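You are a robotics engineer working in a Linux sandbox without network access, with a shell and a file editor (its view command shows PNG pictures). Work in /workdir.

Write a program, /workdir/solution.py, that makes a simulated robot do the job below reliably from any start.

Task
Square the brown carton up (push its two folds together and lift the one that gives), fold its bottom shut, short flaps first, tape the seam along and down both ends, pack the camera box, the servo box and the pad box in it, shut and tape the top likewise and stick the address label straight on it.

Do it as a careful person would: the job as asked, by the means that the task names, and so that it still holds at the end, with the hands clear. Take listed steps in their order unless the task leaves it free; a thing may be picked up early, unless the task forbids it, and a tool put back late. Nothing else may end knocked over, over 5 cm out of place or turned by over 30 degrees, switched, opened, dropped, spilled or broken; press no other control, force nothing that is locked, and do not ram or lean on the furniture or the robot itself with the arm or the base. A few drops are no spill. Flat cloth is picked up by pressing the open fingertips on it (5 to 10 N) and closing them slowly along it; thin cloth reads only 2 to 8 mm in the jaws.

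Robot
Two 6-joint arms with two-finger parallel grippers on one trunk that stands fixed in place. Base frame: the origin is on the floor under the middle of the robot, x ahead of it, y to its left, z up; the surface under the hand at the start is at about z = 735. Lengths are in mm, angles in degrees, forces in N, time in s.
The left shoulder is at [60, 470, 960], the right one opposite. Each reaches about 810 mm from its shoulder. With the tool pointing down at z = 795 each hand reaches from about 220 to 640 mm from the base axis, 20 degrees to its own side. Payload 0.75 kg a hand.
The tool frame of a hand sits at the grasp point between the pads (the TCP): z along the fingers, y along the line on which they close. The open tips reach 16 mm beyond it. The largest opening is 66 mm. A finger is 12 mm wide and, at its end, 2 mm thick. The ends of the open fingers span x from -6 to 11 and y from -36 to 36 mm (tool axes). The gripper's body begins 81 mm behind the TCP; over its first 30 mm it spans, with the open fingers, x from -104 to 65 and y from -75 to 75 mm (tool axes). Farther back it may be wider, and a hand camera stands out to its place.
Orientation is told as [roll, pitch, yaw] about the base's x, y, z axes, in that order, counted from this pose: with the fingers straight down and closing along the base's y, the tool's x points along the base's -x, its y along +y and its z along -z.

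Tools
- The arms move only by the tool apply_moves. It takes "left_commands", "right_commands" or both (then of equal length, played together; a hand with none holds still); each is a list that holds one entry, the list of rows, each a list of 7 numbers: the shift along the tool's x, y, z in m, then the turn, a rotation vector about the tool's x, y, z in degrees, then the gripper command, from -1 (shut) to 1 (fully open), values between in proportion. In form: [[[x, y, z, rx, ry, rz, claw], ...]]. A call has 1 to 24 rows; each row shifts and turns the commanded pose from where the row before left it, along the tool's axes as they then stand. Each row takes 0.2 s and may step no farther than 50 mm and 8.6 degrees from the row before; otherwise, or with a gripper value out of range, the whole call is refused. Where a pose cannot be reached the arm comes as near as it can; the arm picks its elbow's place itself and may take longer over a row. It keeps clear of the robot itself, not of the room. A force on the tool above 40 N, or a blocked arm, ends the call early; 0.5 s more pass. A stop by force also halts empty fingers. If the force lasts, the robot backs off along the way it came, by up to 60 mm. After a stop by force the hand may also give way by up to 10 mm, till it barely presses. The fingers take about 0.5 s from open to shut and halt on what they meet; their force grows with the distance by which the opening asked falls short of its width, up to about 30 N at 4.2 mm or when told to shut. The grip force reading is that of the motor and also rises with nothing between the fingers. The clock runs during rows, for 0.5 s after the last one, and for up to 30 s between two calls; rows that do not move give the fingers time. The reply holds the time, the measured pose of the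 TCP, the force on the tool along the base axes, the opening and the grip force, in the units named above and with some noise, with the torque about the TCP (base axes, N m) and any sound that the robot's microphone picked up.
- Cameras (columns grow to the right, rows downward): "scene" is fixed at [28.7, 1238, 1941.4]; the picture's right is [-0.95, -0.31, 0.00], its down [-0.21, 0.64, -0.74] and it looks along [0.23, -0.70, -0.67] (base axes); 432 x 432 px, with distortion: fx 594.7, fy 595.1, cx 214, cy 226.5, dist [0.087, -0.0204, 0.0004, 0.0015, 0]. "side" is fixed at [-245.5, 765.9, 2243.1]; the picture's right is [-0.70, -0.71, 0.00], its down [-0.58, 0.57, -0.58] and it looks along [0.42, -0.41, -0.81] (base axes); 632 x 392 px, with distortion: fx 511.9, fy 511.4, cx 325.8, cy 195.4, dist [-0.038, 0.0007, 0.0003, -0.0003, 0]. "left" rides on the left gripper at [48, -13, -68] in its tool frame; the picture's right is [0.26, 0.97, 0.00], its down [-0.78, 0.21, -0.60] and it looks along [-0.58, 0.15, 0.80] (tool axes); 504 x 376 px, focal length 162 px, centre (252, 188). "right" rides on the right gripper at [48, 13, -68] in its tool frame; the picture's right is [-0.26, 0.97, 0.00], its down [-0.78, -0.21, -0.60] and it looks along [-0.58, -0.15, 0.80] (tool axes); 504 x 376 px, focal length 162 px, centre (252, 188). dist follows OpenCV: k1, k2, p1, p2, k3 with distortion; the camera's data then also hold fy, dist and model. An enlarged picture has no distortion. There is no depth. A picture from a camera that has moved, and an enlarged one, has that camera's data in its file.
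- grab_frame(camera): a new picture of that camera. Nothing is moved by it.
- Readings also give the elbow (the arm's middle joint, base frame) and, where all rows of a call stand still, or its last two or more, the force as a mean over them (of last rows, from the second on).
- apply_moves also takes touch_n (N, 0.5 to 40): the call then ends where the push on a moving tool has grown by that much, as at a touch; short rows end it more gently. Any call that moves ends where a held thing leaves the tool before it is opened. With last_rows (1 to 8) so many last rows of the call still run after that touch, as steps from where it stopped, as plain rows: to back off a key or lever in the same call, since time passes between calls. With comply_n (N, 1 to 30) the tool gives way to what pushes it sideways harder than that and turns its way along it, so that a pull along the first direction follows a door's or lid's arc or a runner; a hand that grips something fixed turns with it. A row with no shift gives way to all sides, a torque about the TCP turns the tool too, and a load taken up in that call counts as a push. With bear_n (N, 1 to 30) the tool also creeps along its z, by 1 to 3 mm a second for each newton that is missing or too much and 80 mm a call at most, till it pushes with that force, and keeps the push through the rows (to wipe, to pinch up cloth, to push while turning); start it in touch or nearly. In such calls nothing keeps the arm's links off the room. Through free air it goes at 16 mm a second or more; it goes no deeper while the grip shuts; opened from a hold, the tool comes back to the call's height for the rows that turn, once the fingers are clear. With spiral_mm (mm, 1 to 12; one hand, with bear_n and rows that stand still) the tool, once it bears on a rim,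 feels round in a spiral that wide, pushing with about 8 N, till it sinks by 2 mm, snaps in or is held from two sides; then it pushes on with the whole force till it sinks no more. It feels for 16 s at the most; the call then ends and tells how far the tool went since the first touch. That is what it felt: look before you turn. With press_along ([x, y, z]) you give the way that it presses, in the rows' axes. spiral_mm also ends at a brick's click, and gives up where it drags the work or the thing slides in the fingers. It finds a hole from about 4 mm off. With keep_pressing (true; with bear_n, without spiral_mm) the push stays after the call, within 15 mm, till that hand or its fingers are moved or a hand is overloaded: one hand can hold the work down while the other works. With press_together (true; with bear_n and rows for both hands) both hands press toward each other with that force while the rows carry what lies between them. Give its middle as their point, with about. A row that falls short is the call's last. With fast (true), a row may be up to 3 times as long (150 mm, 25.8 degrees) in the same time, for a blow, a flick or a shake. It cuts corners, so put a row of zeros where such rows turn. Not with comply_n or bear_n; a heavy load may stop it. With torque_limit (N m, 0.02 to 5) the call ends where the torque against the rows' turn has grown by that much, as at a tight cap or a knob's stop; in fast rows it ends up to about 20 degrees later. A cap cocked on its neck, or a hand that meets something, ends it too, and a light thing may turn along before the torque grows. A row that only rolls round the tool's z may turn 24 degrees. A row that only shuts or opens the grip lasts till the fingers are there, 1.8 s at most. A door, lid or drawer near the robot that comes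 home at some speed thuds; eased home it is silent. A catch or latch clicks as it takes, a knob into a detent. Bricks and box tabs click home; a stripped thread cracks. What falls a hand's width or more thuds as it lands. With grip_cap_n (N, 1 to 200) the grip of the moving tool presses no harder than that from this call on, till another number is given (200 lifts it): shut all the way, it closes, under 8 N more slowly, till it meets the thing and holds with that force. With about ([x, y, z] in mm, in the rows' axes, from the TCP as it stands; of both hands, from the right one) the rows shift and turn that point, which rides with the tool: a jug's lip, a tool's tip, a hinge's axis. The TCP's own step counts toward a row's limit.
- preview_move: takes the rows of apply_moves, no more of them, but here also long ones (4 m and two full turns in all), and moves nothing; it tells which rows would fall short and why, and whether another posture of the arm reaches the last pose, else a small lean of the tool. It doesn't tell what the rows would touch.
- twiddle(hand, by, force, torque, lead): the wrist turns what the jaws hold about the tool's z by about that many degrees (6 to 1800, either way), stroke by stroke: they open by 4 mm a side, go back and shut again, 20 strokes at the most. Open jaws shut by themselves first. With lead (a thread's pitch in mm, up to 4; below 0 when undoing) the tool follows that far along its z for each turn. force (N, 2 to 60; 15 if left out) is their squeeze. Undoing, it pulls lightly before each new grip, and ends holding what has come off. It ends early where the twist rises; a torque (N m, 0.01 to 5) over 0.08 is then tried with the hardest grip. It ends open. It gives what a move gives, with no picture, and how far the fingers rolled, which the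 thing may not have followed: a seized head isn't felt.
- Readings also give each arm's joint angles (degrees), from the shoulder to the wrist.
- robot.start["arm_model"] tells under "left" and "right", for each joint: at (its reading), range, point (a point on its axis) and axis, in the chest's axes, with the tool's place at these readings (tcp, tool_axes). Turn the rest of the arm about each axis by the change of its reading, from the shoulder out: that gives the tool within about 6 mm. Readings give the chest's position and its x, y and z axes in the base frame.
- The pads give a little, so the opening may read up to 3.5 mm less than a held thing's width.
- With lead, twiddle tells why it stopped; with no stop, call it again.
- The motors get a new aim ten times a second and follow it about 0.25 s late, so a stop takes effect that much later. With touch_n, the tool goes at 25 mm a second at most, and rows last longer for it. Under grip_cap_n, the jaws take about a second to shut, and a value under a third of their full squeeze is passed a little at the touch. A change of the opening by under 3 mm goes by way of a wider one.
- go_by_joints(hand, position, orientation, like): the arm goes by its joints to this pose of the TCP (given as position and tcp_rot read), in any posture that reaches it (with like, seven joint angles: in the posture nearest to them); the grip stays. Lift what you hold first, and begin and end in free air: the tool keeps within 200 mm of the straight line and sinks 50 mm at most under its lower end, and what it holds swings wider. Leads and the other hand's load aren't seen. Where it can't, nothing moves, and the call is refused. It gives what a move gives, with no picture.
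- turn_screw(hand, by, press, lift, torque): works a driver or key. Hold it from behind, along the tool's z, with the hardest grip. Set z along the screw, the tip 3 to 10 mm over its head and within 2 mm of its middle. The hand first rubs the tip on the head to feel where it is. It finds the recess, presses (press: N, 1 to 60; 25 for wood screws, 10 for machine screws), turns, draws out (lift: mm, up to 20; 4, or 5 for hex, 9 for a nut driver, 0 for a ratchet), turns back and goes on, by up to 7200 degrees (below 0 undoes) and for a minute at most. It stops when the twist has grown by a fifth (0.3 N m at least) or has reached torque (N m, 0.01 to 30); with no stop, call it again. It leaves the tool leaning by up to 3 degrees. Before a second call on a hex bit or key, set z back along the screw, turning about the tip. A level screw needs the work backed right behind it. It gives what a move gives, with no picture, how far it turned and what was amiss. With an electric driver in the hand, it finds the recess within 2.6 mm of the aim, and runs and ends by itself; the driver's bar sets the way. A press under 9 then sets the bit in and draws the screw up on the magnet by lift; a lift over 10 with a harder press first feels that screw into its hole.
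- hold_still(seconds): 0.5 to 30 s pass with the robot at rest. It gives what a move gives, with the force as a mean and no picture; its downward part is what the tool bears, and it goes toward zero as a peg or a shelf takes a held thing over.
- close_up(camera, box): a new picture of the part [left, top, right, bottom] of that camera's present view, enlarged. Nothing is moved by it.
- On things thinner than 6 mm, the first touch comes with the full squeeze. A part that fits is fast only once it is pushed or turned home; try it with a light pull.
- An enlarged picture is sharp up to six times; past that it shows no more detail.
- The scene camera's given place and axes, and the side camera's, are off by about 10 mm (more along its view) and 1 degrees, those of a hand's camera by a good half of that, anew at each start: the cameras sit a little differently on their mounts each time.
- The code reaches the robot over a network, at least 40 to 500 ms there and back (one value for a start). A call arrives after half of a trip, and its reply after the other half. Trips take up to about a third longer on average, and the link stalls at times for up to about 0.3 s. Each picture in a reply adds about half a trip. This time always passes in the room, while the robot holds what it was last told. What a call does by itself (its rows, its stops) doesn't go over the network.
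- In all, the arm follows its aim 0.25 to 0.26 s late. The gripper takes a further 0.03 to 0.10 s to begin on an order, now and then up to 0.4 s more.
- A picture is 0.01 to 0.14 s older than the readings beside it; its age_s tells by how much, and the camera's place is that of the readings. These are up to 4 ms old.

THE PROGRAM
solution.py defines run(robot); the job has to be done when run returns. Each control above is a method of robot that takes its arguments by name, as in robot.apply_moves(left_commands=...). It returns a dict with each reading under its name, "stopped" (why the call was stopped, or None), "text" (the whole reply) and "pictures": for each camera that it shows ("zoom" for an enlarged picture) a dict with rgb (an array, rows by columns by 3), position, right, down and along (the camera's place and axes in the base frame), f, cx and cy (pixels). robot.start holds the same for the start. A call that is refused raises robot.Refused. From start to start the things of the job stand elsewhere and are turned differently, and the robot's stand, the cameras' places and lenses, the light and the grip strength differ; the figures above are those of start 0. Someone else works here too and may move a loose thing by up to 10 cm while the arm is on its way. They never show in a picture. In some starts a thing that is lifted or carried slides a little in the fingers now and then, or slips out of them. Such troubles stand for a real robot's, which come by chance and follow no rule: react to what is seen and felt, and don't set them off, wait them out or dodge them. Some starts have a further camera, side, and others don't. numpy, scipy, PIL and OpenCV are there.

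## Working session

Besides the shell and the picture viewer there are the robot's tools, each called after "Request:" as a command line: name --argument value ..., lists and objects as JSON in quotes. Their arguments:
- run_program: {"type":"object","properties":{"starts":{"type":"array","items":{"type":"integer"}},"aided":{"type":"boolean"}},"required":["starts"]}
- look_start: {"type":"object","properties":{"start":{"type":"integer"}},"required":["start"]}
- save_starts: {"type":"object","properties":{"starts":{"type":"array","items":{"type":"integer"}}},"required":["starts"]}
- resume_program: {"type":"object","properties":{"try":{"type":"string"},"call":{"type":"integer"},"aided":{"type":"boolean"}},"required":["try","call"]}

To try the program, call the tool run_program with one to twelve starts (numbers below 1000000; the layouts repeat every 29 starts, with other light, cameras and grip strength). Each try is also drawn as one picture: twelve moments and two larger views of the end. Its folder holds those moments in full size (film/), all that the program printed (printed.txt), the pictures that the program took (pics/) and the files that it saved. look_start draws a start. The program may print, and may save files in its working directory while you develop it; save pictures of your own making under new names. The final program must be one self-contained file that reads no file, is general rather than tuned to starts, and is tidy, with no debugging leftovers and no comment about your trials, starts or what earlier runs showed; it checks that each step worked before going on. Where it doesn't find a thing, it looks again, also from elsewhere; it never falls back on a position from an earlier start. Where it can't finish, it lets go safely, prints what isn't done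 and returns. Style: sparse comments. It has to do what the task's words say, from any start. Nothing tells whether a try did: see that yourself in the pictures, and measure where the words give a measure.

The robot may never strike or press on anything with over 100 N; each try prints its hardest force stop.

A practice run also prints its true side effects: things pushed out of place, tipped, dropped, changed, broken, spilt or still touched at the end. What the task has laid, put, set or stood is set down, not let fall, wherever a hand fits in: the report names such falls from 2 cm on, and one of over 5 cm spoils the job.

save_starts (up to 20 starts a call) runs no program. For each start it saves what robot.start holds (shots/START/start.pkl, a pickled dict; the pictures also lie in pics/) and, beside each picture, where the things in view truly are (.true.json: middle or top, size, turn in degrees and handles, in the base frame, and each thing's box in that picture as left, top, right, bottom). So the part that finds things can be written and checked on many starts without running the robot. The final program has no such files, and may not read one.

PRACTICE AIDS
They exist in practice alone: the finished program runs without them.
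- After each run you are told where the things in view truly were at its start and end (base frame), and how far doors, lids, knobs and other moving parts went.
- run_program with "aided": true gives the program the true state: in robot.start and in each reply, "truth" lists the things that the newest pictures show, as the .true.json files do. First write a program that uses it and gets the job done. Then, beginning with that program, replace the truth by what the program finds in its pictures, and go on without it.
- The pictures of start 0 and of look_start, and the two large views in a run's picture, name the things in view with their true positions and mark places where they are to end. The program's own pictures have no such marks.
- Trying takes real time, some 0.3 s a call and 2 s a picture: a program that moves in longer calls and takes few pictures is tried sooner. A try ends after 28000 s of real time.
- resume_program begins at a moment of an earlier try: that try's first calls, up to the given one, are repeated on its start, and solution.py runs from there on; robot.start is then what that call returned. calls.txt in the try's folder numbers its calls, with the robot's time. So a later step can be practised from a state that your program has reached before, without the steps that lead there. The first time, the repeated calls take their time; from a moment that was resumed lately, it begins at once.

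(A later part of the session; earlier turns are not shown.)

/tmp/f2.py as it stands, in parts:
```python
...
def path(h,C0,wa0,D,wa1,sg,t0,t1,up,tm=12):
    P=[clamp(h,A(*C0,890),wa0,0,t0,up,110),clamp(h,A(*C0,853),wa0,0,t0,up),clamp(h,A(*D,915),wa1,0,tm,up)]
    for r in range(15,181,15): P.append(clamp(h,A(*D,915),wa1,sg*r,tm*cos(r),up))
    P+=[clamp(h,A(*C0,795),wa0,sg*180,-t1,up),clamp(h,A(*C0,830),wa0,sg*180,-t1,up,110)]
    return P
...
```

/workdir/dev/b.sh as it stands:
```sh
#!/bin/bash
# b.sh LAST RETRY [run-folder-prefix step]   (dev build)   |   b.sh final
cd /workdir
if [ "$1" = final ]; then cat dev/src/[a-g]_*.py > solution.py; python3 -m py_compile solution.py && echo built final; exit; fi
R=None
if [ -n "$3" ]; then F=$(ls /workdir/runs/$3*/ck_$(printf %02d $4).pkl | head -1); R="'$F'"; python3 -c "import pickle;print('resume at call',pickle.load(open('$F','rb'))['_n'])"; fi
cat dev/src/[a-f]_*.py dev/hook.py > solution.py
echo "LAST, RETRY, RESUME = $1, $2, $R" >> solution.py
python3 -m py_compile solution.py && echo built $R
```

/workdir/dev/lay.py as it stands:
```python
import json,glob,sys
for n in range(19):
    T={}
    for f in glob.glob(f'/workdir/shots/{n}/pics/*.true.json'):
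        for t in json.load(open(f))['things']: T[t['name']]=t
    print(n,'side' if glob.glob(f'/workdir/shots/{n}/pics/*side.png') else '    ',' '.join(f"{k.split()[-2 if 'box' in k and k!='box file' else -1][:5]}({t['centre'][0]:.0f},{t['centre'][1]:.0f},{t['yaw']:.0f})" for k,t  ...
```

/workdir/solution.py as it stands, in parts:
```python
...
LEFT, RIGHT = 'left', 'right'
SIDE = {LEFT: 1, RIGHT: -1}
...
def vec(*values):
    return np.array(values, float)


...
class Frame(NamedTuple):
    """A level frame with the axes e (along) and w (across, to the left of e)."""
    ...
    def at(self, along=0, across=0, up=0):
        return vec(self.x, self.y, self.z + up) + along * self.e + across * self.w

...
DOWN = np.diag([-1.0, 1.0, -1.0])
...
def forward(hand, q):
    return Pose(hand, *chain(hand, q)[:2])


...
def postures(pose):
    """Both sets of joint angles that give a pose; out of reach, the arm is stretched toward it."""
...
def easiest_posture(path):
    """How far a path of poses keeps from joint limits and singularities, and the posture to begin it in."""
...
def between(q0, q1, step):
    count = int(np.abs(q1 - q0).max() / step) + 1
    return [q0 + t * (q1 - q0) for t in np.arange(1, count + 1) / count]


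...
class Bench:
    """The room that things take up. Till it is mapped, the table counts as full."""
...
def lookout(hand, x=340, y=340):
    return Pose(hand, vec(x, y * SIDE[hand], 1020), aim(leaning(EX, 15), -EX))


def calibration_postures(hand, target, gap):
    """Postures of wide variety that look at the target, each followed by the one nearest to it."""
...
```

```bash
cd /workdir; cat dev/src/e_plan.py; sed -n 1,300p dev/src/f_job.py
```

```text
# ---------------------------------------------------------------- planning

def lack(value, wanted):
    return np.maximum(wanted - value, 0)


def overreach(poses, limit=588):
    return max(lack(limit, norm(wrist_reach(pose))) for pose in poses)


def gripping(gun, up=0):
    return GUN_GRIPPED.pose(RIGHT, gun.R, gun.at(up=up), 45)


def plan_station(bench, gun):
    """Where the carton is to stand for taping and packing, and where the gun is to rest beside it."""
    loose = 'carton', 'tape gun', *BOXES
    nudges = [Frame(*(gun.at() + far * level(way))[:2], gun.yaw + yaw, gun.z)
              for far, way, yaw in product((22, 36), (-90, -60, -30), (0, -12))]
    rests = [(0, gun)] + [(6 + lack(bench.gap(edge_points(put(GUN_BODY, rest)), *loose).min(), 10), rest) for rest in nudges]
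    needs = [np.vstack([hand_points(gripping(rest)), edge_points(put(GUN_BODY, rest))]) for _, rest in rests]
    envelope, plans = [upright(block(LONG + 2 * CARD, SHORT + 2 * CARD, 220, 100), 0, 0, -70)], []
    for x, y, yaw in product(range(380, 451, 10), range(-40, 61, 10), (-28, -34, -40, -46)):
        high, low = Frame(x, y, yaw, RIM_BOTTOM_UP), Frame(x, y, yaw, RIM_UPRIGHT)
        near_end = [rolling(rim, GUN_GRIPPED, -128, -30, 62) for rim in (high, low)]
        far_end = rolling(low, GUN_GRIPPED, 150, -42, -30)
        load = max(levers(RIGHT, postures(pose)[0])[1] for pose in (*near_end, far_end))
        swept = np.vstack([carried_points(far_end, GUN_GRIPPED, GUN_BODY), hand_points(far_end)])
        cost = (400 * lack(1.25, load) + .3 * overreach([Pose(LEFT, low.at(31, 10, -60), DOWN)], 594)
                + lack(x - END * cos(yaw), bench.edge) + lack(bench.gap(swept, *loose).min(), 15)
                + .1 * abs(yaw + 34) + .01 * abs(x - 410))
        plans += [(cost + extra + lack(distance(put(envelope, high), points).min(), 15), high, rest)
                  for (extra, rest), points in zip(rests, needs)]
    return min(plans)[1:]


def squaring_poses(flat):
    middle = flat._replace(z=TABLE + CARD + SHORT / 2)
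    return ([stopping(flat, LEFT, 25, -15), stopping(flat, LEFT, 90), lifting(flat, RIGHT, 3).moved(32 * flat.e)]
            + [lifting(flat, RIGHT, angle) for angle in (3, 45, 90, 140)] + clamping(middle, 30, 0))


def flat_sweep(flat, goal):
    return [part for t in (0, .33, .67, 1) for part in put(KINDS['carton'].bulk, flat.toward(goal, t))]


def plan_flat(bench, flat):
    """Where the flat carton can be squared; its present place, if that will do."""
    boxes, plans = [part for name in BOXES for part in bench.bulk[name]], []
    for goal in [flat] + [Frame(*place) for place in product(range(370, 471, 20), range(30, 241, 15), (-98, -90, -80))]:
        poses = squaring_poses(goal)
        outline = edge_points(flat_sweep(flat, goal)[1:])
        hands = np.vstack([hand_points(pose) for pose in poses[:4]])
        cost = (overreach(poses, 585) + lack(goal.x, bench.edge + 95) + lack(10, abs(goal.yaw + 90) - 8)
                + lack(bench.gap(outline, 'carton', 'robot', *BOXES).min(), 12)
                + lack(bench.gap(hands, 'carton', *BOXES).min(), 12)
                + .15 * lack(distance(boxes, np.vstack([outline, hands])).min(), 15)
                + 3 * (goal != flat) + .02 * norm(goal.at() - flat.at()))
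        plans.append((cost, goal))
    return min(plans)[1]


def plan_box(bench, name, place, station, keep_out):
    """The nearest place for a box that is out of the way, in easy reach and can be slid to."""
    solid = bench.bulk[name][0][0]
    radius, outline = norm(solid.half[:2]), edge_points(put([upright(solid, 0, 0, 0)], place))[::4] - place.at()
    shifts = np.array([ZERO] + [far * level(way) for far, way in product(range(25, 201, 15), range(0, 360, 12))])
    goals = place.at() + shifts
    reach = norm((goals - shoulder(LEFT))[:, :2], axis=1)
    room = [bench.gap((place.at() + t * shifts)[:, None] + outline, name).min(1) for t in (0, .25, .5, .75, 1)]
    cost = (lack(580, reach) + lack(reach, 250) + lack(goals[:, 0], bench.edge + radius)
            + lack(norm((goals - station.at())[:, :2], axis=1), 235)
            + 3 * lack(np.min(room[1:], 0), min(8, room[0][0])))
    if keep_out:
        cost += lack(distance(keep_out, goals[:, None] + outline).min(1), 12)
    cost[1:] += 4 + .04 * norm(shifts[1:], axis=1) + .4 * lack(room[-1][1:], 30) + .3 * lack(555, reach[1:])
    return Frame(*goals[cost.argmin()][:2], place.yaw, place.z)


# ---------------------------------------------------------------- the job

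MIDDLE = vec(480, 0, TABLE)
OPEN, TUCKED, SPRUNG, SHUT = (0, 0, 0, 0), (0, 86, 0, 86), (50, 88, 50, 88), (90, 90, 90, 90)
SPREAD, SPREAD_TUCKED = (-48, 0, -48, 0), (-48, 86, -48, 86)


class Workplace(Body):
    """Finds things and gets about between them."""

    def __init__(self, robot):
        super().__init__(robot)
        self.bench, self.places = Bench(), {}
        self.carton, self.shear, self.flaps = None, 2, OPEN

    def approach(self, *path):
        """Brings a hand to the first pose of a path, in the posture that suits all of it."""
        hand, jaw = path[0].hand, 66 if path[0].jaw is None else path[0].jaw
        if jaw < self.arms[hand].jaw:
            self.jaws(hand, jaw)
        self.travel(hand, easiest_posture(path)[1], self.bench.gap)
        if jaw > self.arms[hand].jaw:
            self.jaws(hand, jaw)

    def approach_both(self, *legs):
        for path in zip(*legs):
            self.approach(*path)

    def rest(self, *hands):
        for hand in hands or SIDE:
            self.approach(resting(hand))

    def note(self, name, place):
        self.places[name] = place
        self.bench.bulk[name] = put(KINDS[name].bulk, place)
        return place

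    def spot(self, name, views, guess=None):
        """A thing's place, near the guess or else anywhere; None if the views do not show it."""
        kind = KINDS[name]

        def shape(x):
            return put(kind.parts, Frame(*x, kind.z))

        if guess is None:
            allowed = self.bench.gap(GRID + (kind.z + 5) * EZ, name, 'unknown') > 5
            guess = search(views, shape, kind.look, kind.yaws, vec(*MIDDLE[:2], kind.z), allowed)
            allowed &= norm(GRID[..., :2] - guess[:2], axis=-1) < 60
            guess = search(views, shape, kind.look, kind.yaws, vec(*guess[:2], kind.z), allowed)
        x, support = fit(views, shape, kind.look, guess[:3], (15, 15, 10))
        within = np.vstack([.6 * solid.points @ axes.T + middle for solid, axes, middle in shape(x)])
        if any(share > .5 and kind.look.colour(view.colours(within)).mean() > .15 for view, share in zip(views, support)):
            return Frame(*x, kind.z)

    def find(self, name, views=None):
        """Looks where the thing was last seen, then all over the table, then from other places."""
        hand, known = KINDS[name].hand, self.places.get(name)
        place = known and self.spot(name, self.look(known.at(), 320 if name == 'carton' else 190, [hand]), known)
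        place = place or self.spot(name, views or self.look(MIDDLE, 750, [hand]))
        for x, y in (340, 340), (300, 500), (440, 200), (300, 150), (480, 440):
            if not place:
                self.approach(lookout(hand, x, y))
                place = self.spot(name, self.look(MIDDLE, 750, [hand]))
        if not place:
            raise Trouble(f'the {name} is nowhere to be seen')
        return self.note(name, place)

    def come_near(self, name, path_to):
        """Hovers at a thing till it is seen to be still there; path_to gives the hand's poses for a place."""
        for _ in range(4):
            place = self.places[name]
            path = path_to(place)
            self.approach(*path)
            if self.find(name).near(place, 10, 8) and norm(self.arms[path[0].hand].goal.p - path[0].p) < 5:
                return self.places[name]
        raise Trouble(f'the {name} does not stay put')

    def fit_carton(self, shape, guesses, spread, height):
        """The best fit from the guesses at the carton's state, searching for its place if it has strayed."""
        place = self.carton[:3]
        for hands_aside in (False, True):
            views = self.look(self.carton._replace(z=height).at(), 300)
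            if hands_aside:
                near = self.carton._replace(z=height).at()
                place = search(views[2:] or views, lambda x: shape(vec(*x, *guesses[0])), CARTON_LOOK,
                               self.carton.yaw + np.arange(-60, 61, 10), near, norm(GRID - near * (1, 1, 0), axis=-1) < 160)
            fits = [fit(views, shape, CARTON_LOOK, (*place, *guess), spread, (28, 16, 8, 4, 2.5)) for guess in guesses]
            x, support = max(fits, key=lambda f: f[1].sum())
            if np.sort(support)[-2:].mean() > .35:
                self.bench.bulk['carton'] = shape(x)
                return x
            for hand in SIDE:
                self.approach(lookout(hand, 300, 440) if not hands_aside else resting(hand))
        raise Trouble('the carton is not as it should be')

    def locate_lying(self, *shears):
        x = self.fit_carton(lying_carton, [[shear] for shear in shears], (20, 20, 8, 15), TABLE + 70)
        self.carton, self.shear = Frame(*x[:3]), x[3]
        return self.carton

    def locate(self, *states):
        """The standing carton's rim; states are the flap angles that it may have."""
        rim = self.carton.z
        x = self.fit_carton(lambda x: standing_carton(x, rim), [(90, *flaps) for flaps in states or [self.flaps]],
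                            (15, 15, 6, 1.5, 8, 8, 8, 8), rim - 40)
        self.carton, self.flaps = Frame(*x[:3], rim), x[4:]
        return self.carton

    def in_hand(self, hand, parts, look, grip):
        """How a held thing has slid in the fingers: along them, across them and in pitch."""
        view, tool = self.view(hand), self.pose(hand)
        look = look._replace(outside=neither(look.inside, black))
        x, support = fit([view], lambda x: placed(placed(parts, *grip.slid(*x)), tool.R, tool.p), look,
                         (0, 0, 0, 0), (6, 3, 6, 3), (12, 8, 4, 2, 1))
        return x[:3] if support[0] > .25 else ZERO


class Job(Workplace):
    def __init__(self, robot):
        super().__init__(robot)
        self.station = self.gun_rest = self.flat_goal = None
        self.held = {}
        self.overfold = 139

    def attempt(self, step, *arguments):
        for tries_left in (2, 1, 0):
            try:
                return step(*arguments)
            except Trouble:
                self.let_go()
                if not tries_left:
                    raise

    def let_go(self):
        """Backs both hands off, sets down what they hold and parks them."""
        for hand, arm in self.arms.items():
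            now = arm.goal
            for retreat in (self.go, within_reach(now.moved(45 * EZ - 25 * now.R[:, 2]))), (self.put_back, hand), (self.rest, hand):
                try:
                    retreat[0](retreat[1])
                except Trouble:
                    pass

    def put_back(self, hand):
        name, grip = self.held.get(hand, (None, None))
        if name and self.opening(hand) > 12:
            if name == 'tape gun':
                self.put_gun()
            else:
                place = self.places[name]
                over, down = (grip.pose(hand, place.R, place.at(up=up)) for up in (190, 0))
                self.go(within_reach(over), down.moved(20 * EZ))
                self.go(down, speed=30)
                self.jaws(hand, 66)
                self.go(down.moved(80 * EZ))
        self.held.pop(hand, None)
        self.arms[hand].weight, self.arms[hand].contact = 0, TIP

    # Getting ready

    def calibrate(self):
        """Fits the errors of arms and cameras to many views of the flat carton."""
        kind = KINDS['carton']

        def shape(x):
            return put(kind.parts, Frame(*x))

        for hand in SIDE:
            self.approach(lookout(hand))
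        guess = search(self.look(MIDDLE, 750), shape, kind.look, kind.yaws, MIDDLE, GRID[..., 0] < 700)
        target = Frame(*guess).at(SHORT / 2)
        before, views = self.look(target, 300), []
        for hand in SIDE:
            for q in calibration_postures(hand, target, self.bench.gap):
                self.travel(hand, q, self.bench.gap)
                views.append(self.view(hand))
            self.approach(lookout(hand))
        views = before + views + self.look(target, 300)
        self.rig.values[:] = 0
        x, support = fit(views, shape, kind.look, guess, (30, 30, 8), (55, 40, 25, 12, 6, 3, 2), self.rig)
        if np.median(support) < .4 or np.abs(support[:len(before)] - support[-len(before):]).max() > .3:
            self.rig.values[:] = 0
            raise Trouble('the views of the carton disagree')
        self.note('carton', Frame(*x))
        return views

    def survey(self):
        self.bench, self.places = Bench(), {}
        views = self.calibrate()
        overview = self.look(MIDDLE, 750)
        for name in 'tape gun', 'label', *BOXES:
            self.find(name, overview)
        self.bench.map(views + overview)
        self.station, self.gun_rest = plan_station(self.bench, self.places['tape gun'])

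    def nudge_gun(self):
        if self.places['tape gun'].near(self.gun_rest, 10, 6):
            return
        grip = self.grip_gun()
        self.go(self.arms[RIGHT].goal.moved(12 * EZ), grip.pose(RIGHT, self.gun_rest.R, self.gun_rest.at(up=12)), speed=50)
        self.lower_gun(grip)
        self.approach(lookout(RIGHT))

    def slide_box(self, name, keep_out=()):
        """Draws a box out of the way and into reach, with the fingertips on its top."""
        top = BOXES[name][2] / 2

        def press(place, up, force=0):
            return pressing(LEFT, place.at(up=top + up) - 7 * way, force, 26)

        for _ in range(5):
            place = self.places[name]
            goal = plan_box(self.bench, name, place, self.station, keep_out)
            if goal.near(place, 1, 1):
                return
            way = unit(goal.at() - place.at())
            self.approach(press(place, 60), press(place, 0), press(goal, 0))
            if self.find(name).near(place, 8, 10):
                self.go(press(place, 8))
                self.go(press(place, 1), press(place, -1, 4), speed=30)
                self.go(press(goal, -1, 4), speed=60)
                self.go(press(goal, 3), press(goal, 70), speed=80)
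                self.note(name, goal)
                self.jaws(LEFT, 66)
                self.find(name)

    def make_room(self):
        """Moves the boxes and the flat carton to where the work needs them."""
        for _ in range(4):
            flat = self.places['carton']
            goal = plan_flat(self.bench, flat)
            fingers = [upright(block(110, 70, 60), -165, 0, 30)]
            for name in sorted(BOXES, key=lambda name: -self.places[name].y):
                self.slide_box(name, flat_sweep(flat, goal) + put(fingers, goal))
            if flat.near(goal, 10, 4):
                break
            self.approach_both(dragging(flat, 70), dragging(flat, 0), dragging(goal, 0))
            if self.find('carton').near(flat, 10, 4):
                self.go(dragging(flat, 12))
                self.go(dragging(flat, 2), dragging(flat, -1, 6), speed=30)
                self.go(*[dragging(flat.toward(goal, t), -1, 6) for t in (.25, .5, .75, 1)], speed=60)
                self.go(dragging(goal, 3), dragging(goal, 80), speed=80)
                self.note('carton', goal)
            self.rest()
            self.find('carton')
        self.carton = self.places['carton']

    # Making the carton up

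    def lift_fold(self, flat, hand, start):
        stop, e = OTHER[hand], flat.e
        if start < 25:
            entry = [[stopping(flat, stop, 25, -18), lifting(flat, hand, 3).moved(30 * e)]]
            entry += [[stopping(flat, stop, 25, 5.5), lifting(flat, hand, angle)] for angle in (3, 7, 11, 15, 20)]
        else:
            entry = [[stopping(flat, stop, start).moved(-20 * e), lifting(flat, hand, start, 25)]]
        above = [pose.moved(50 * EZ) for pose in entry[0]]
        rise = [[stopping(flat, stop, angle), lifting(flat, hand, angle)] for angle in np.linspace(max(start, 25), 90, 12)]
        over = [lifting(flat, hand, angle) for angle in np.linspace(95, self.overfold, 8)]
        away = rise[-1][0].moved(25 * EZ - 70 * e)
        self.approach(above[0], entry[0][0], rise[-1][0], away)
        self.approach(above[1], entry[0][1], rise[-1][1], over[-1])
        if start < 25 and not self.find('carton').near(self.carton, 5, 2):
            self.carton = self.places['carton']
            raise Trouble('the carton has been moved')
        self.go([pose.moved(8 * EZ) for pose in entry[0]], speed=80)
        self.settle(*SIDE)
        self.go(*entry, speed=28)
        self.go(*rise, speed=80)
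        self.go(away, away.moved(120 * EZ - 60 * e))
        self.go(*over, speed=80)
        self.wait(8)
        self.go(*over[::-1], lifting(flat, hand, 85), lifting(flat, hand, 85, 40).moved(40 * EZ), speed=60)

    def square(self):
        """Opens the tube and bends it past square, so that it springs back to square."""
        for _ in range(5):
            flat, before = self.carton, self.shear
            if before < 90:
                self.lift_fold(flat, RIGHT, before)
            else:
                self.lift_fold(flat.shifted(0, 0, 180), LEFT, 180 - before)
            self.rest()
            self.locate_lying(90, 60, 30, before)
            if abs(self.shear - 90) < 5:
                return
            if sin(self.shear) > .3:
                self.overfold = min(self.overfold + (90 - self.shear) * np.sign(90 - before), 160)
            else:
                # This fold does not give: the same outline, read the other way round.
                self.carton = self.carton.shifted(SHORT * cos(self.shear))
                self.shear = 178 if self.shear < 90 else 2
        raise Trouble('the carton does not stay square')

    def stand_up(self):
        """Tips the tube over so that its bottom flaps point up."""
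        if self.carton.z > TABLE:
            self.carton = self.carton._replace(z=TABLE)
            self.locate_lying(90)
        middle = self.carton.shifted(SHORT / 2 * cos(self.shear))._replace(z=TABLE + CARD + SHORT / 2)
```

```bash
cd /workdir; sed -n 300,610p dev/src/f_job.py; cat dev/src/g_run.py; python3 dev/lay.py
```

```text
        middle = self.carton.shifted(SHORT / 2 * cos(self.shear))._replace(z=TABLE + CARD + SHORT / 2)
        goal = Frame(max(self.station.x, self.bench.edge + 90), self.station.y + 30, -92, RIM_BOTTOM_UP)
        high, down = goal._replace(z=TABLE + 172), goal._replace(z=goal.z - 51)
        carry = [clamping(middle._replace(z=high.z - 25), 30, -3, 8)]
        carry += [clamping(high, roll, -3, 8) for roll in (20, 0, -20, -40, -60)]
        above = clamping(middle._replace(z=middle.z + 50), 30, 50)
        self.approach_both(above, clamping(middle, 30, 0), *carry)
        self.go(clamping(middle, 30, 25), clamping(middle, 30, 6))
        self.go(clamping(middle, 30, 0), clamping(middle, 30, -3, 8), speed=30)
        self.go(*carry, speed=100)
        self.carton, self.flaps = goal, OPEN
        self.go(clamping(down, -60, -3, 8), speed=50)
        self.go(clamping(down, -60, 0), clamping(down, -60, 15), speed=40)
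        self.go(clamping(down._replace(z=down.z + 80), -30, 100))
        self.rest()
        self.locate()

    def fold_short_flaps(self):
        """Bends them well past level, so that they stay down."""
        rim, before = self.carton, self.flaps
        legs = [tucking(rim, *at) for at in ((-42, 95), (-38, 55), (10, 50), (32, 25), (33, 0), (24, -22), (18, -34), (12, -42))]
        self.approach_both(*legs)
        self.go(*legs[1:5], speed=80)
        self.go(*legs[5:], speed=40)
        self.wait(8)
        self.go(tucking(rim, 30, -5), tucking(rim, 20, 95), speed=100)
        self.rest()
        self.locate((before[0], 86, before[2], 86), (before[0], 15, before[2], 86), (before[0], 86, before[2], 15), before)
        if min(self.flaps[1::2]) < 55:
            raise Trouble('a short flap still stands')

    def go_to_station(self):
        """Slides and turns the carton by an upright long flap."""
        goal = self.station._replace(z=self.carton.z)
        for _ in range(3):
            rim = self.carton
            if rim.near(goal, 10, 4):
                return
            way = [pinching(rim.toward(goal, t), 2, 0) for t in np.linspace(0, 1, 8)]
            self.approach(pinching(rim, 70, 44), *way)
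            self.go(pinching(rim, 0, 44), speed=80)
            self.jaws(LEFT, 0)
            self.go(*way, speed=80)
            self.jaws(LEFT, 40)
            self.go(pinching(goal, 70, 40))
            self.carton = goal
            self.rest(LEFT)
            self.locate()
        if not self.carton.near(goal, 25, 8):
            raise Trouble('the carton cannot be moved into place')

    def fold_long_flaps(self):
        rim, before = self.carton, self.flaps
        start = min(*before[::2], 0) - 25
        above = [pose.moved(60 * EZ) for pose in folding(rim, start, 92)]
        self.approach_both(above, folding(rim, start, 65), folding(rim, 94))
        self.go(folding(rim, start, 90), folding(rim, start + 5, 65), speed=80)
        self.go(*[folding(rim, angle) for angle in np.linspace(start + 15, 94, 12)], speed=60)
        self.wait(5)
        self.go(folding(rim, 60), folding(rim, 0, 80), speed=100)
        self.rest()
        self.locate(SPRUNG, (0, 86, 0, 86), before)
        if min(self.flaps[::2]) < 30:
            raise Trouble('a long flap does not stay folded')

    def turn_over(self):
        rim = self.carton
        middle = rim._replace(z=rim.z - 56.5)
        high, down = self.station._replace(yaw=rim.yaw, z=TABLE + 185), self.station._replace(yaw=rim.yaw, z=TABLE + 56)

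        def pinch(frame, roll, tilt, up=0):
            return flipping(frame._replace(z=frame.z + up), roll, tilt, -1, 10)

        above = flipping(middle._replace(z=middle.z + 60), 0, 25, 45)
        carry = [pinch(middle, 0, 20, 20)] + [pinch(high, roll, 12 * cos(roll)) for roll in range(0, 181, 15)]
        carry += [pinch(down, 180, -30, 24)]
        self.approach_both(above, pinch(middle, 0, 25), *carry)
        self.go(flipping(middle, 0, 25, 25), flipping(middle, 0, 25, 6))
        self.go(flipping(middle, 0, 25, 0), pinch(middle, 0, 25), speed=30)
        self.go(*carry, speed=100)
        self.carton, self.flaps = down._replace(z=RIM_UPRIGHT), OPEN
        self.go(pinch(down, 180, -32), speed=30)
        self.go(flipping(down._replace(z=down.z + 2), 180, -32, 3), flipping(down._replace(z=down.z + 9), 180, -32, 25), speed=40)
        self.go(flipping(down._replace(z=down.z + 110), 180, -15, 60))
        self.rest()
        self.locate()

    # Taping

    def grip_gun(self):
        gun = self.come_near('tape gun', lambda gun: [gripping(gun, 90), gripping(gun), gripping(gun, 180)])
        self.go(gripping(gun, 30), speed=100)
        self.settle(RIGHT)
        self.go(gripping(gun), speed=60)
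        if not 17 < self.jaws(RIGHT, 0) < 26:
            self.jaws(RIGHT, 45)
            raise Trouble('the handle is not between the fingers')
        self.held[RIGHT] = 'tape gun', GUN_GRIPPED
        self.arms[RIGHT].weight = GUN_WEIGHT
        return GUN_GRIPPED

    def gun_grip(self):
        """How the gun now sits in the hand."""
        grip = self.held[RIGHT][1]
        slip = self.in_hand(RIGHT, GUN_RED, GUN_LOOK, grip)
        if np.abs(slip).max() > 1.2:
            grip = grip.slid(*slip)
            self.held[RIGHT] = 'tape gun', grip
        self.arms[RIGHT].contact = grip.p + grip.R @ GUN_ROLLER
        return grip

    def lower_gun(self, grip):
        down = grip.pose(RIGHT, self.gun_rest.R, self.gun_rest.at())
        self.go(down.moved(10 * EZ), speed=100)
        self.go(down.moved(-3 * EZ), speed=25)
        self.arms[RIGHT].weight, self.arms[RIGHT].contact = 0, TIP
        self.go(down.moved(-EZ), speed=25)
        self.jaws(RIGHT, 45)
        del self.held[RIGHT]
        self.note('tape gun', self.gun_rest)
        self.go(down.moved(130 * EZ))

    def take_gun(self):
        grip, rim = self.grip_gun(), self.carton
        self.go(self.arms[RIGHT].goal.moved(180 * EZ), speed=200)
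        stations = (170, 70, 0), (140, -45, -30), (125, 12, 0), (0, 12, 12), (-125, 12, 58), (-125, -50, 62)
        self.swing(RIGHT, WRIST_OVER, easiest_posture([rolling(rim, grip, *at) for at in stations])[1])

    def put_gun(self):
        grip = self.gun_grip()
        over = grip.pose(RIGHT, self.gun_rest.R, self.gun_rest.at(up=180))
        if self.arms[RIGHT].goal.R[2, 2] > -.7:
            self.go(rolling(self.carton, grip, 100, 70, 0), rolling(self.carton, grip, 170, 70, 0))
            self.swing(RIGHT, WRIST_OVER, postures(over)[0])
        grip = self.gun_grip()
        self.go(grip.pose(RIGHT, self.gun_rest.R, self.gun_rest.at(up=40)))
        self.lower_gun(grip)

    def roll(self, *stations, push=ZERO, twist=0, speed=25):
        """Moves the roller through (along, up, lean) stations."""
        grip = self.held[RIGHT][1]
        self.go(*[rolling(self.carton, grip, *at, push, twist) for at in stations], speed=speed)

    def start_tape(self):
        """Sticks the tape's end to the far wall and rolls it up to the edge; tape is heard as it runs."""
        for force in 5.5, 7, 8.5:
            self.heard.clear()
            self.roll((160, 40, -5), (150, -42, -30), speed=150)
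            self.gun_grip()
            self.roll((135, -42, -30), speed=50)
            self.roll((125, -42, -30))
            self.roll(*[(125, up, -30) for up in range(-42, -6, 7)], push=-force * self.carton.e, twist=-force + .5)
            self.roll((127, -7, -30))
            if 'rip' in self.heard:
                return
        raise Trouble('the tape does not take')

    def end_tape(self):
        """Rolls the tape down the near wall and draws it over the blade."""
        self.roll((-108, 14, 30), (-130, 14, 50), (-130, -16, 62), speed=40)
        self.gun_grip()
        self.roll((-125, -16, 62))
        self.roll(*[(-125, up, 62) for up in (-16, -22, -28, -34, -40, -43, -46)], push=5 * self.carton.e, twist=7)
        self.roll((-132, -46, 62), speed=40)
        self.heard.clear()
        for along in range(-150, -241, -15):
            self.roll((along, -45, 45), speed=60)
            if 'snap' in self.heard:
                break
        self.roll((along - 10, -35, 40), speed=60)
        self.roll((-190, 60, 10), (0, 70, 10), speed=150)

    def tape(self):
        rim = self.locate()
        self.take_gun()
        self.approach(holding(rim, 90), holding(rim, 0))
        self.go(holding(rim, 10), speed=60)
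        self.go(holding(rim, -3, 25), speed=30)
        self.start_tape()
        self.roll((127, 18, -20), (105, 18, 0), speed=40)
        self.gun_grip()
        self.roll((105, 12, 0))
        self.roll((105, 12, 0), (85, 12, 4), (65, 12, 8), push=-8 * EZ, speed=30)
        self.go(holding(rim, 0), holding(rim, 40).moved(-15 * rim.e), speed=60)
        self.go(steadying(rim, 60).moved(70 * rim.w - 40 * rim.e))
        self.roll((30, 12, 10), (0, 12, 12), (-40, 12, 15), (-80, 12, 20), push=-8 * EZ, speed=40)
        self.go(steadying(rim, 30), steadying(rim, 0), steadying(rim, -3, 20), speed=80)
        self.roll((-105, 12, 25), push=-8 * EZ, speed=40)
        self.go_on(rim)

    def go_on(self, rim):
        self.end_tape_low(rim)

    def end_tape_low(self, rim):
        self.end_tape()
        self.go(steadying(rim, 0), steadying(rim, 60).moved(60 * rim.w))
        self.rest(LEFT)
        self.put_gun()
        self.rest(RIGHT)
        self.locate(SHUT, SPRUNG)
        if min(self.flaps[::2]) < 78:
            raise Trouble('the tape does not hold the flaps')

    # Packing

    def spread_long_flaps(self):
        rim = self.carton
        self.approach_both(spreading(rim, 8, 130), spreading(rim, 10), spreading(rim, -90))
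        self.go(spreading(rim, 9, 90), spreading(rim, 10), speed=100)
        self.go(*[spreading(rim, angle) for angle in range(-10, -91, -10)], speed=60)
        self.wait(5)
        self.go(spreading(rim, -55), spreading(rim, -28, 60), spreading(rim, 0, 110), speed=100)
        self.rest()
        self.locate(SPREAD, OPEN)
        if max(self.flaps[::2]) > -25:
            raise Trouble('a long flap does not stay open')

    def plan_pick(self, name, place):
        """The grip and the hand's poses, from above the box to its seat."""
        _, width, height = BOXES[name]
        plans = []
        for grip, yaw in product(box_grips(name, height), (0, 180)):
            R, jaw = turn(yaw * EZ) @ place.R, min(66, width + 18)
            above, down, lifted = (within_reach(grip.pose(LEFT, R, place.at(up=up), jaw), limit=596) for up in (65, 0, 190))
            path = [above, down, lifted, *packing(self.carton, name, grip, height)]
            room = self.bench.gap(hand_points(down), name).min()
            plans.append((min(easiest_posture(path)[0], 20) - lack(room, 8), grip, path))
        return max(plans, key=lambda plan: plan[0])[1:]

    def pack(self, name):
        _, width, height = BOXES[name]
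        kind, rim = KINDS[name], self.locate()
        self.find(name)
        self.slide_box(name)
        place = self.come_near(name, lambda place: self.plan_pick(name, place)[1])
        grip, path = min((self.plan_pick(name, place),), key=len)
        self.go(path[1].moved(25 * EZ), speed=100)
        self.settle(LEFT)
        self.go(path[1], speed=50)
        if abs(self.jaws(LEFT, 0) - width + 1.5) > 5:
            self.jaws(LEFT, path[1].jaw)
            raise Trouble(f'the {name} is not between the fingers')
        self.held[LEFT] = name, grip
        self.go(path[2].opened(0), *packing(rim, name, grip, height)[:2])
        self.go(packing(rim, name, grip, height)[2], speed=80)
        grip = grip.slid(*self.in_hand(LEFT, kind.parts, kind.look, grip))
        way = packing(rim, name, grip, height)
        self.go(way[3], speed=60)
        self.settle(LEFT)
        self.go(way[4], speed=40)
        self.jaws(LEFT, width + 5)
        del self.held[LEFT], self.bench.bulk[name]
        self.go(*way[3:0:-1], speed=100)
        self.jaws(LEFT, 66)
        along, across, _ = SEATS[name]
        seat = rim.shifted(along, across, 90)
        _, support = fit([self.view(LEFT)], lambda x: put(kind.parts, Frame(*x, FLOOR + height / 2)), kind.look, seat[:3], (8, 8, 6))
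        self.rest(LEFT)
        if support.max() < .2:
            raise Trouble(f'the {name} is not in the carton')

    # The label

    def stick_label(self):
        rim = self.locate()
        far_end = rim.shifted(50, -32)._replace(z=rim.z + CARD / 2)

        def way(label, roll):
            edge = label.shifted(-50)
            return [label_pinch(edge, roll, -25, 70, 24), label_pinch(edge, roll, 8, 0), label_pinch(edge, roll, -30, 130),
                    label_pinch(far_end, roll, -62, 130), label_pinch(far_end, roll, -90, 8), label_pinch(far_end, roll, -125, 15)]

        roll = max((0, 180), key=lambda roll: easiest_posture(way(self.find('label') if not roll else self.places['label'], roll))[0])
        edge = self.come_near('label', lambda label: way(label, roll)).shifted(-50)
        self.go(label_pinch(edge, roll, -15, 0))
        self.settle(RIGHT)
        self.go(label_pinch(edge, roll, 8, 0), speed=40)
        self.jaws(RIGHT, 0)
        self.go(label_pinch(edge, roll, -10, 12), label_pinch(edge, roll, -30, 60), speed=40)
        self.go(label_pinch(edge, roll, -30, 130), label_pinch(far_end, roll, -65, 130), label_pinch(far_end, roll, -65, 80))
        self.go(*[label_pinch(far_end, roll, *at) for at in ((-69, 55), (-80, 37), (-87, 22), (-91, 8))], speed=30)
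        self.approach(dabbing(rim, 60, 60, 90), dabbing(rim, 38, -32, 0), dabbing(rim, -42, -60, 0))
        self.go(dabbing(rim, 38, -32, 40))
        self.dab(rim, (38, -32), (20, -32))
        self.go(label_pinch(far_end, roll, -91, 11, 10))
        self.go(label_pinch(far_end, roll, -103, 11), label_pinch(far_end, roll, -128, 15), speed=30)
        self.go(label_pinch(far_end, roll, -150, 80), speed=80)
        self.dab(rim, (0, -32), (-20, -32), (-40, -32))
        self.dab(rim, *product((-42, -21, 0, 21, 42), (-60, -4)))
        self.go(dabbing(rim, 30, 60, 80))
        self.rest()

    def dab(self, rim, *spots):
        """Presses each spot, and stays on the last."""
        legs = [pose for spot in spots for pose in (dabbing(rim, *spot, 12), dabbing(rim, *spot, 2), dabbing(rim, *spot, -1, 8),
                                                   dabbing(rim, *spot, -1, 8), dabbing(rim, *spot, 2), dabbing(rim, *spot, 12))]
        self.go(self.arms[LEFT].goal.moved(12 * EZ), *legs[:-2], speed=50)

    def steps(self):
        return [('survey the bench', self.survey), ('make room for the carton', self.nudge_gun), ('lay the carton ready', self.make_room),
                ('square the carton', self.square), ('stand it bottom up', self.stand_up),
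                ('fold the short bottom flaps', self.fold_short_flaps), ('move it beside the gun', self.go_to_station),
                ('fold the long bottom flaps', self.fold_long_flaps), ('tape the bottom', self.tape),
                ('turn it upright', self.turn_over), ('line it up', self.go_to_station), ('open the top', self.spread_long_flaps),
                *[(f'pack the {name}', self.pack, name) for name in BOXES],
                ('fold the short top flaps', self.fold_short_flaps), ('fold the long top flaps', self.fold_long_flaps),
                ('tape the top', self.tape), ('stick the label on', self.stick_label)]


def run(robot):
    job = Job(robot)
    steps = job.steps()
    for i, (_, *step) in enumerate(steps):
        try:
            job.attempt(*step)
        except Trouble as trouble:
            print(f'Stopped, as {trouble}. Not done: ' + '; '.join(name for name, *_ in steps[i:]) + '.')
            return
    print('The carton is packed, taped and labelled.')
0 side label(498,-450,-100) twine(435,520,-90) carto(361,96,-94) camer(613,236,89) pad(439,391,6) gun(433,-275,-5) servo(523,282,-104)
1 side label(415,-287,-89) carto(412,195,-110) camer(352,493,26) pad(489,375,-33) gun(511,-131,5) servo(380,396,8)
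2 side label(504,-429,-64) twine(435,570,-90) carto(371,203,-53) camer(435,428,-157) pad(576,361,-3) gun(476,-205,7) servo(564,275,-160)
3 side label(378,-461,-71) twine(485,520,-90) carto(396,57,-76) camer(627,90,59) pad(458,318,67) gun(482,-271,4) servo(348,297,-35)
4 side label(503,-335,-90) carto(535,175,-90) camer(738,374,-7) pad(556,370,-69) gun(544,-186,2) servo(447,454,118)
5 side label(333,-451,-81) carto(352,107,-62) camer(372,333,22) pad(570,131,144) servo(490,302,-31)
6 side label(503,-335,-90) twine(535,620,-90) carto(535,175,-90) camer(591,466,-102) pad(717,330,27) servo(380,458,71)
7 side label(406,-410,-87) twine(435,570,-90) camer(538,330,-72) pad(445,320,-60) gun(507,-238,8) servo(336,359,40)
8 side label(492,-415,-77) twine(535,570,-90) carto(458,158,-71) camer(631,278,85) pad(737,291,-172) servo(480,388,170)
9 side label(452,-326,-78) twine(535,670,-90) carto(501,212,-89) camer(471,402,-40) pad(687,331,162) gun(523,-133,-10) servo(471,516,-68)
10 side label(403,-335,-90) camer(453,480,-126) pad(397,343,92) gun(444,-186,2) servo(336,438,123)
11 side label(492,-417,-114) carto(435,125,-90) camer(476,319,70) pad(614,319,-126) gun(425,-206,8) servo(337,421,-161)
12 side label(453,-420,-101) twine(385,570,-90) carto(326,100,-69) camer(515,306,-172) pad(298,437,-41) servo(312,285,100)
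13 side label(453,-435,-90) twine(485,520,-90) carto(485,75,-90) camer(547,278,95) pad(653,244,-167) servo(350,390,113)
14 side label(403,-385,-90) twine(435,570,-90) carto(435,125,-90) camer(457,302,87) pad(605,208,-146) gun(444,-236,2) servo(319,398,-22)
15 side label(392,-458,-81) carto(442,54,-91) camer(585,235,91) pad(496,361,129) servo(364,265,50)
16 side label(397,-483,-88) twine(435,470,-90) camer(433,341,-151) leafl(691,29,-89) pad(475,235,114) servo(288,236,-103)
17 side label(453,-485,-90) camer(476,330,91) pad(542,334,94) servo(335,312,173)
18 side label(407,-371,-110) twine(435,620,-90) carto(366,144,-91) camer(472,407,83) pad(557,158,-107) gun(514,-201,5) servo(302,359,93)
```

View /workdir/start0/pics/000_side.png

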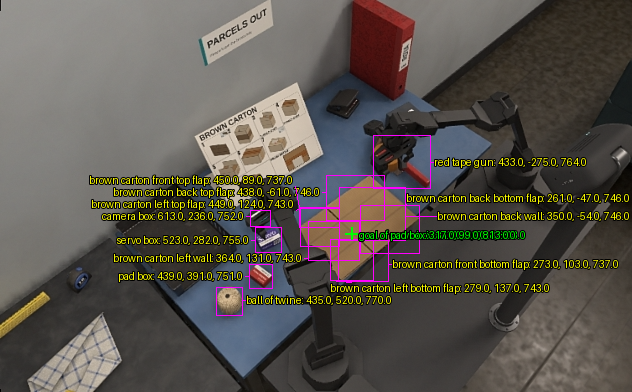

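```bash
cd /workdir; dev/b.sh 20 0
```

```text
built None
```

Request:
run_program --starts '[0]' --aided true

```text
start 0: the program ran to its end; ended at 68 s after 63 calls; force stops 0; side effects: none; picture: runs/063_start0/film.png
truly, at the start (base frame, mm): brown carton middle [361.0, 96.0, 737.0], turned -94.0 degrees; camera box middle [613.0, 236.0, 752.0], turned 89.0 degrees; brown carton inside top [317.0, 99.0, 813.0], turned -94.0 degrees; servo box middle [523.0, 282.0, 755.0], turned -104.0 degrees; pad box middle [439.0, 391.0, 751.0], turned 6.0 degrees; address label middle [498.0, -450.0, 810.0], turned -100.0 degrees; ball of twine middle [435.0, 520.0, 770.0], turned -90.0 degrees; brown carton back bottom flap middle [261.0, -47.0, 746.0], turned to 0.0 degrees (shut 90.0, open 0.0); brown carton back wall middle [350.0, -54.0, 746.0], turned to 178.0 degrees (shut 90.0, open 0.0); brown carton left wall middle [364.0, 131.0, 743.0], turned to 2.0 degrees (shut 90.0, open 0.0); brown carton left top flap middle [449.0, 124.0, 743.0], turned to 0.0 degrees (shut 90.0, open 0.0); brown carton back top flap middle [438.0, -61.0, 746.0], turned to 0.0 degrees (shut 90.0, open 0.0); brown carton front bottom flap middle [273.0, 103.0, 737.0], turned to 0.0 degrees (shut 90.0, open 0.0); brown carton left bottom flap middle [279.0, 137.0, 743.0], turned to 0.0 degrees (shut 90.0, open 0.0); brown carton front top flap middle [450.0, 89.0, 737.0], turned to 0.0 degrees (shut 90.0, open 0.0); red tape gun middle [433.0, -275.0, 764.0], turned -5.0 degrees
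truly, at the end (base frame, mm): brown carton middle [361.0, 96.0, 737.0], turned -94.0 degrees; camera box middle [613.0, 236.0, 752.0], turned 89.0 degrees; brown carton inside top [317.0, 99.0, 813.0], turned -94.0 degrees; servo box middle [523.0, 282.0, 755.0], turned -104.0 degrees; pad box middle [439.0, 391.0, 751.0], turned 6.0 degrees; address label middle [498.0, -450.0, 810.0], turned -100.0 degrees; ball of twine middle [435.0, 520.0, 770.0], turned -90.0 degrees; brown carton left wall middle [364.0, 131.0, 743.0], turned to 2.0 degrees (shut 90.0, open 0.0); brown carton left bottom flap middle [279.0, 137.0, 743.0], turned to 0.0 degrees (shut 90.0, open 0.0); brown carton left top flap middle [449.0, 124.0, 743.0], turned to 0.0 degrees (shut 90.0, open 0.0); brown carton front bottom flap middle [273.0, 103.0, 737.0], turned to 0.0 degrees (shut 90.0, open 0.0); brown carton front top flap middle [450.0, 89.0, 737.0], turned to 0.0 degrees (shut 90.0, open 0.0)
truly, parts that move: brown carton back bottom flap turns from 90 (shut) to 0 (open) degrees: 0 at the start, 0 to 0 on the way, 0 at the end; brown carton back wall turns from 90 (shut) to 0 (open) degrees: 178 at the start, 178 to 178 on the way, 178 at the end; brown carton left wall turns from 90 (shut) to 0 (open) degrees: 2 at the start, 2 to 2 on the way, 2 at the end; brown carton left top flap turns from 90 (shut) to 0 (open) degrees: 0 at the start, 0 to 0 on the way, 0 at the end; brown carton back top flap turns from 90 (shut) to 0 (open) degrees: 0 at the start, 0 to 0 on the way, 0 at the end; brown carton front bottom flap turns from 90 (shut) to 0 (open) degrees: 0 at the start, 0 to 0 on the way, 0 at the end; brown carton left bottom flap turns from 90 (shut) to 0 (open) degrees: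 0 at the start, 0 to 0 on the way, 0 at the end; brown carton front top flap turns from 90 (shut) to 0 (open) degrees: 0 at the start, 0 to 0 on the way, 0 at the end
```

```bash
cd /workdir; grep -v '^  \.' runs/063*/log.txt | cut -c1-400; ls runs/063*
```

```text
===== 0 survey the bench, call 0, 0s, cpu 1
   REFUSED go_by_joints it found no way there; nothing moved
   TROUBLE in calibrate it found no way there; nothing moved
   TROUBLE in survey it found no way there; nothing moved
   TROUBLE it found no way there; nothing moved ['g:1760', 'survey:1280', 'g:1760']
===== FAILED survey the bench
calls.txt
film
film.png
log.txt
pics
printed.txt
solution.py
```

```bash
cd /workdir; tail -32 runs/063*/log.txt | cut -c1-300; tail -5 runs/063*/calls.txt | cut -c1-400; grep -n "go_by_joints" dev/*.py | head
```

```text
  . 17 14s g  l [431 359 946] e[-0.3  0.3  1.1] r0.5 F[-5  0  0] o65.9   
  . 19 16s g  l [ 301   93 1011] e[ 0.9 -0.2  1.3] r0.3 F[ 0 -1 -2] o65.9   
  . 21 19s g  l [363 393 927] e[ 0.1 -0.5  0.8] r0.4 F[ 4  0 -2] o65.9   
  . 23 21s g  l [379 304 974] e[0.7 0.5 0.8] r0.1 F[ 0  0 -3] o65.9   
  . 25 22s g  l [390 274 955] e[-0.8 -0.9  1.2] r0.4 F[-4  0  0] o65.9   
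  . 27 24s g  l [ 360  277 1103] e[2.5 1.2 0.8] r0.4 F[ 1  0 -2] o65.9   
  . 28 27s g  l [ 574  478 1153] e[ 0.3  0.4 -0.1] r0.4 F[-4  0 -1] o65.9   
  . 29 30s g  l [ 443  360 1057] e[1.3 0.4 0.9] r0.5 F[-4  0 -1] o65.9   
  . 30 31s g  l [451 361 897] e[-1.5 -0.3 -0.2] r0.3 F[-1  0  0] o65.9   
  . 32 33s g  l [383 378 964] e[-0.1  0.5  0.2] r0.3 F[ 4  0 -1] o65.9   
  . 34 35s g  l [388 294 915] e[1.7 0.4 0.6] r0.5 F[-3  0  1] o65.9   
  . 36 37s g  l [ 472  136 1002] e[-0.3  0.1 -1.3] r0.3 F[-6  2 -2] o65.9   
  . 38 40s g  l [ 562  156 1207] e[ 0.1  0.1 -0.3] r0.0 F[ 5 -3  0] o65.9   
  . 39 42s g  l [ 340  340 1020] e[-0.4 -0.4 -0.1] r0.2 F[ 4 -1  0] o65.9   
  . 40 44s g  r [ 354 -108 1013] e[-0.2 -0.8 -0.2] r0.1 F[-3 -4 -1] o66.1   
  . 42 46s g  r [ 390 -243  955] e[0.2 0.6 0.2] r0.3 F[0 0 2] o66.1   
  . 44 48s g  r [ 379 -274  974] e[ 1.2 -0.9  0.2] r0.3 F[ 4  0 -1] o66.1   
  . 46 50s g  r [ 445 -190  983] e[-0.6 -0.2 -0.8] r0.2 F[-6 -2 -1] o66.1   
  . 48 52s g  r [ 301  -62 1011] e[ 0.6 -0.2  0.7] r0.5 F[4 4 2] o66.1   
  . 50 54s g  r [304 -86 972] e[0.6 0.1 0.9] r0.3 F[3 6 1] o66.1   
  . 51 55s g  r [ 298 -103  944] e[0.9 0.4 0.5] r0.2 F[3 5 0] o66.1   
  . 53 58s g  r [ 466 -118  980] e[ 0.4 -0.5 -0.5] r0.2 F[0 1 1] o66.1   
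  . 54 60s g  r [ 388 -263  915] e[ 0.3 -0.  -0.3] r0.1 F[0 0 1] o66.1   
  . 56 61s g  r [ 451 -331  897] e[ 0.3 -0.3  0.2] r0.1 F[-5  1  1] o66.1   
  . 58 63s g  r [ 383 -348  964] e[ 1.7 -0.2  0.1] r0.5 F[ 4 -1 -1] o66.1   
  . 60 66s g  r [ 472 -105 1002] e[ 0.2  0.  -0.8] r0.2 F[-7 -6 -2] o66.1   
  . 62 68s g  r [ 520 -324 1228] e[ 0.   0.5 -0.2] r0.5 F[5 1 2] o66.1   
   REFUSED go_by_joints it found no way there; nothing moved
   TROUBLE in calibrate it found no way there; nothing moved
   TROUBLE in survey it found no way there; nothing moved
   TROUBLE it found no way there; nothing moved ['g:1760', 'survey:1280', 'g:1760']
===== FAILED survey the bench
58 63.0 s go_by_joints
59 63.2 s grab_frame
60 65.7 s go_by_joints
61 65.9 s grab_frame
62 67.5 s go_by_joints
dev/bot.py:67:        s.last = s.r.go_by_joints(hand=h, position=a.cmd[0].tolist(), orientation=to_rpy(a.cmd[1]).tolist(), like=np.insert(q, 2, 0).tolist())
dev/dry.py:16:            s.t += .6 + .2 * max([len(v[0]) for a, v in kw.items() if a.endswith('_commands')] + [0]) + kw.get('seconds', 0) + 2 * (k == 'go_by_joints'); out['time_s'] = s.t
dev/hook.py:21:    if control in ('apply_moves', 'go_by_joints'):
```

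```bash
cd /workdir; cat > /tmp/r.py <<'E'
import sys; sys.path.insert(0,'/workdir')
from solution import *
b=Bench(); t=Frame(361,96,-94).at(75)
for hand in SIDE:
    qs=calibration_postures(hand,t,b.gap); g=easiest_posture([lookout(hand)])[1]
    print(hand,qs[-1],g, postures(lookout(hand)))
    for q in [qs[-1]]+between(qs[-1],g,20): print(q,forward(hand,q).p)
E
python3 /tmp/r.py; grep -rn "REFUSED\|no way" runs/*/log.txt | head -5 | cut -c1-200
```

```text
left [  28.1   31.    60.8 -151.3  -84.8   -3.5] [ 29.7 -17.4 117.2  -8.   67.3  31.9] [array([ 29.7, -17.4, 117.2,  -8. ,  67.3,  31.9]), array([  29.7,  -17.4,  117.2,  172. ,  -67.3, -148.1])]
[  28.1   31.    60.8 -151.3  -84.8   -3.5] [ 472.2  141.8 1002. ]
[  28.3   25.    67.8 -133.4  -65.8    0.9] [ 487.    89.9 1063.3]
[  28.5   18.9   74.9 -115.4  -46.8    5.3] [ 512.    75.3 1133.3]
[ 28.7  12.9  81.9 -97.5 -27.8   9.8] [ 541.4  101.6 1187.4]
[ 28.9   6.8  89.  -79.6  -8.7  14.2] [ 562.6  158.9 1206.3]
[ 29.1   0.7  96.  -61.7  10.3  18.6] [ 560.2  228.  1183.9]
[ 29.3  -5.3 103.1 -43.8  29.3  23.1] [ 522.4  288.6 1130.1]
[ 29.5 -11.4 110.1 -25.9  48.3  27.5] [ 446.2  326.7 1067.1]
[ 29.7 -17.4 117.2  -8.   67.3  31.9] [ 340.  340. 1020.]
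right [ -3.9  23.6 103.2  59.6  87.9 146.5] [ 29.7 -17.4 117.2  -8.   67.3  31.9] [array([ 29.7, -17.4, 117.2,  -8. ,  67.3,  31.9]), array([  29.7,  -17.4,  117.2,  172. ,  -67.3, -148.1])]
[ -3.9  23.6 103.2  59.6  87.9 146.5] [ 431.  -322.4  946.1]
[  1.7  16.8 105.5  48.3  84.5 127.4] [ 398.1 -311.1  947.7]
[  7.3   9.9 107.9  37.1  81.  108.3] [ 372.  -310.   951.4]
[ 12.9   3.1 110.2  25.8  77.6  89.2] [ 354.  -315.5  959.3]
[ 18.5  -3.7 112.5  14.6  74.2  70.1] [ 343.9 -324.1  972.8]
[ 24.1 -10.6 114.9   3.3  70.8  51. ] [ 340.1 -333.   992.9]
[ 29.7 -17.4 117.2  -8.   67.3  31.9] [ 340. -340. 1020.]
runs/034_start0/log.txt:27:Refused: it found no way there; nothing moved
runs/055_start0/log.txt:22:Refused: it found no way there; nothing moved
runs/063_start0/log.txt:34:   REFUSED go_by_joints it found no way there; nothing moved
runs/063_start0/log.txt:35:   TROUBLE in calibrate it found no way there; nothing moved
runs/063_start0/log.txt:36:   TROUBLE in survey it found no way there; nothing moved
```

```bash
cd /workdir; cat dev/src/[a-f]_*.py > solution.py; cat >> solution.py <<'E'
def run(robot):
    np.set_printoptions(precision=1, suppress=True, linewidth=200)
    print(robot.start['right_joint angles'], robot.start['left_joint angles'], robot.start['left_position'])
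    def go(q, like=True):
        c = forward(RIGHT, q); a = Rotation.from_matrix(c.R @ DOWN).as_euler('xyz', degrees=True)
        try:
            r = robot.go_by_joints(hand=RIGHT, position=c.p.tolist(), orientation=a.tolist(), **({'like': np.insert(q, 2, 0).tolist()} if like else {}))
            print('ok', q, r['right_joint angles'], r['time_s']); return True
        except robot.Refused as e: print('refused', q, e)
    q0 = np.delete(vec(*robot.start['right_joint angles']), 2); g = postures(lookout(RIGHT))[0]
    for t in (1, .9, .75, .5, .25):
        if go(q0 + t * (g - q0)): break
    go(g)
E
```

```text
(no output)
```

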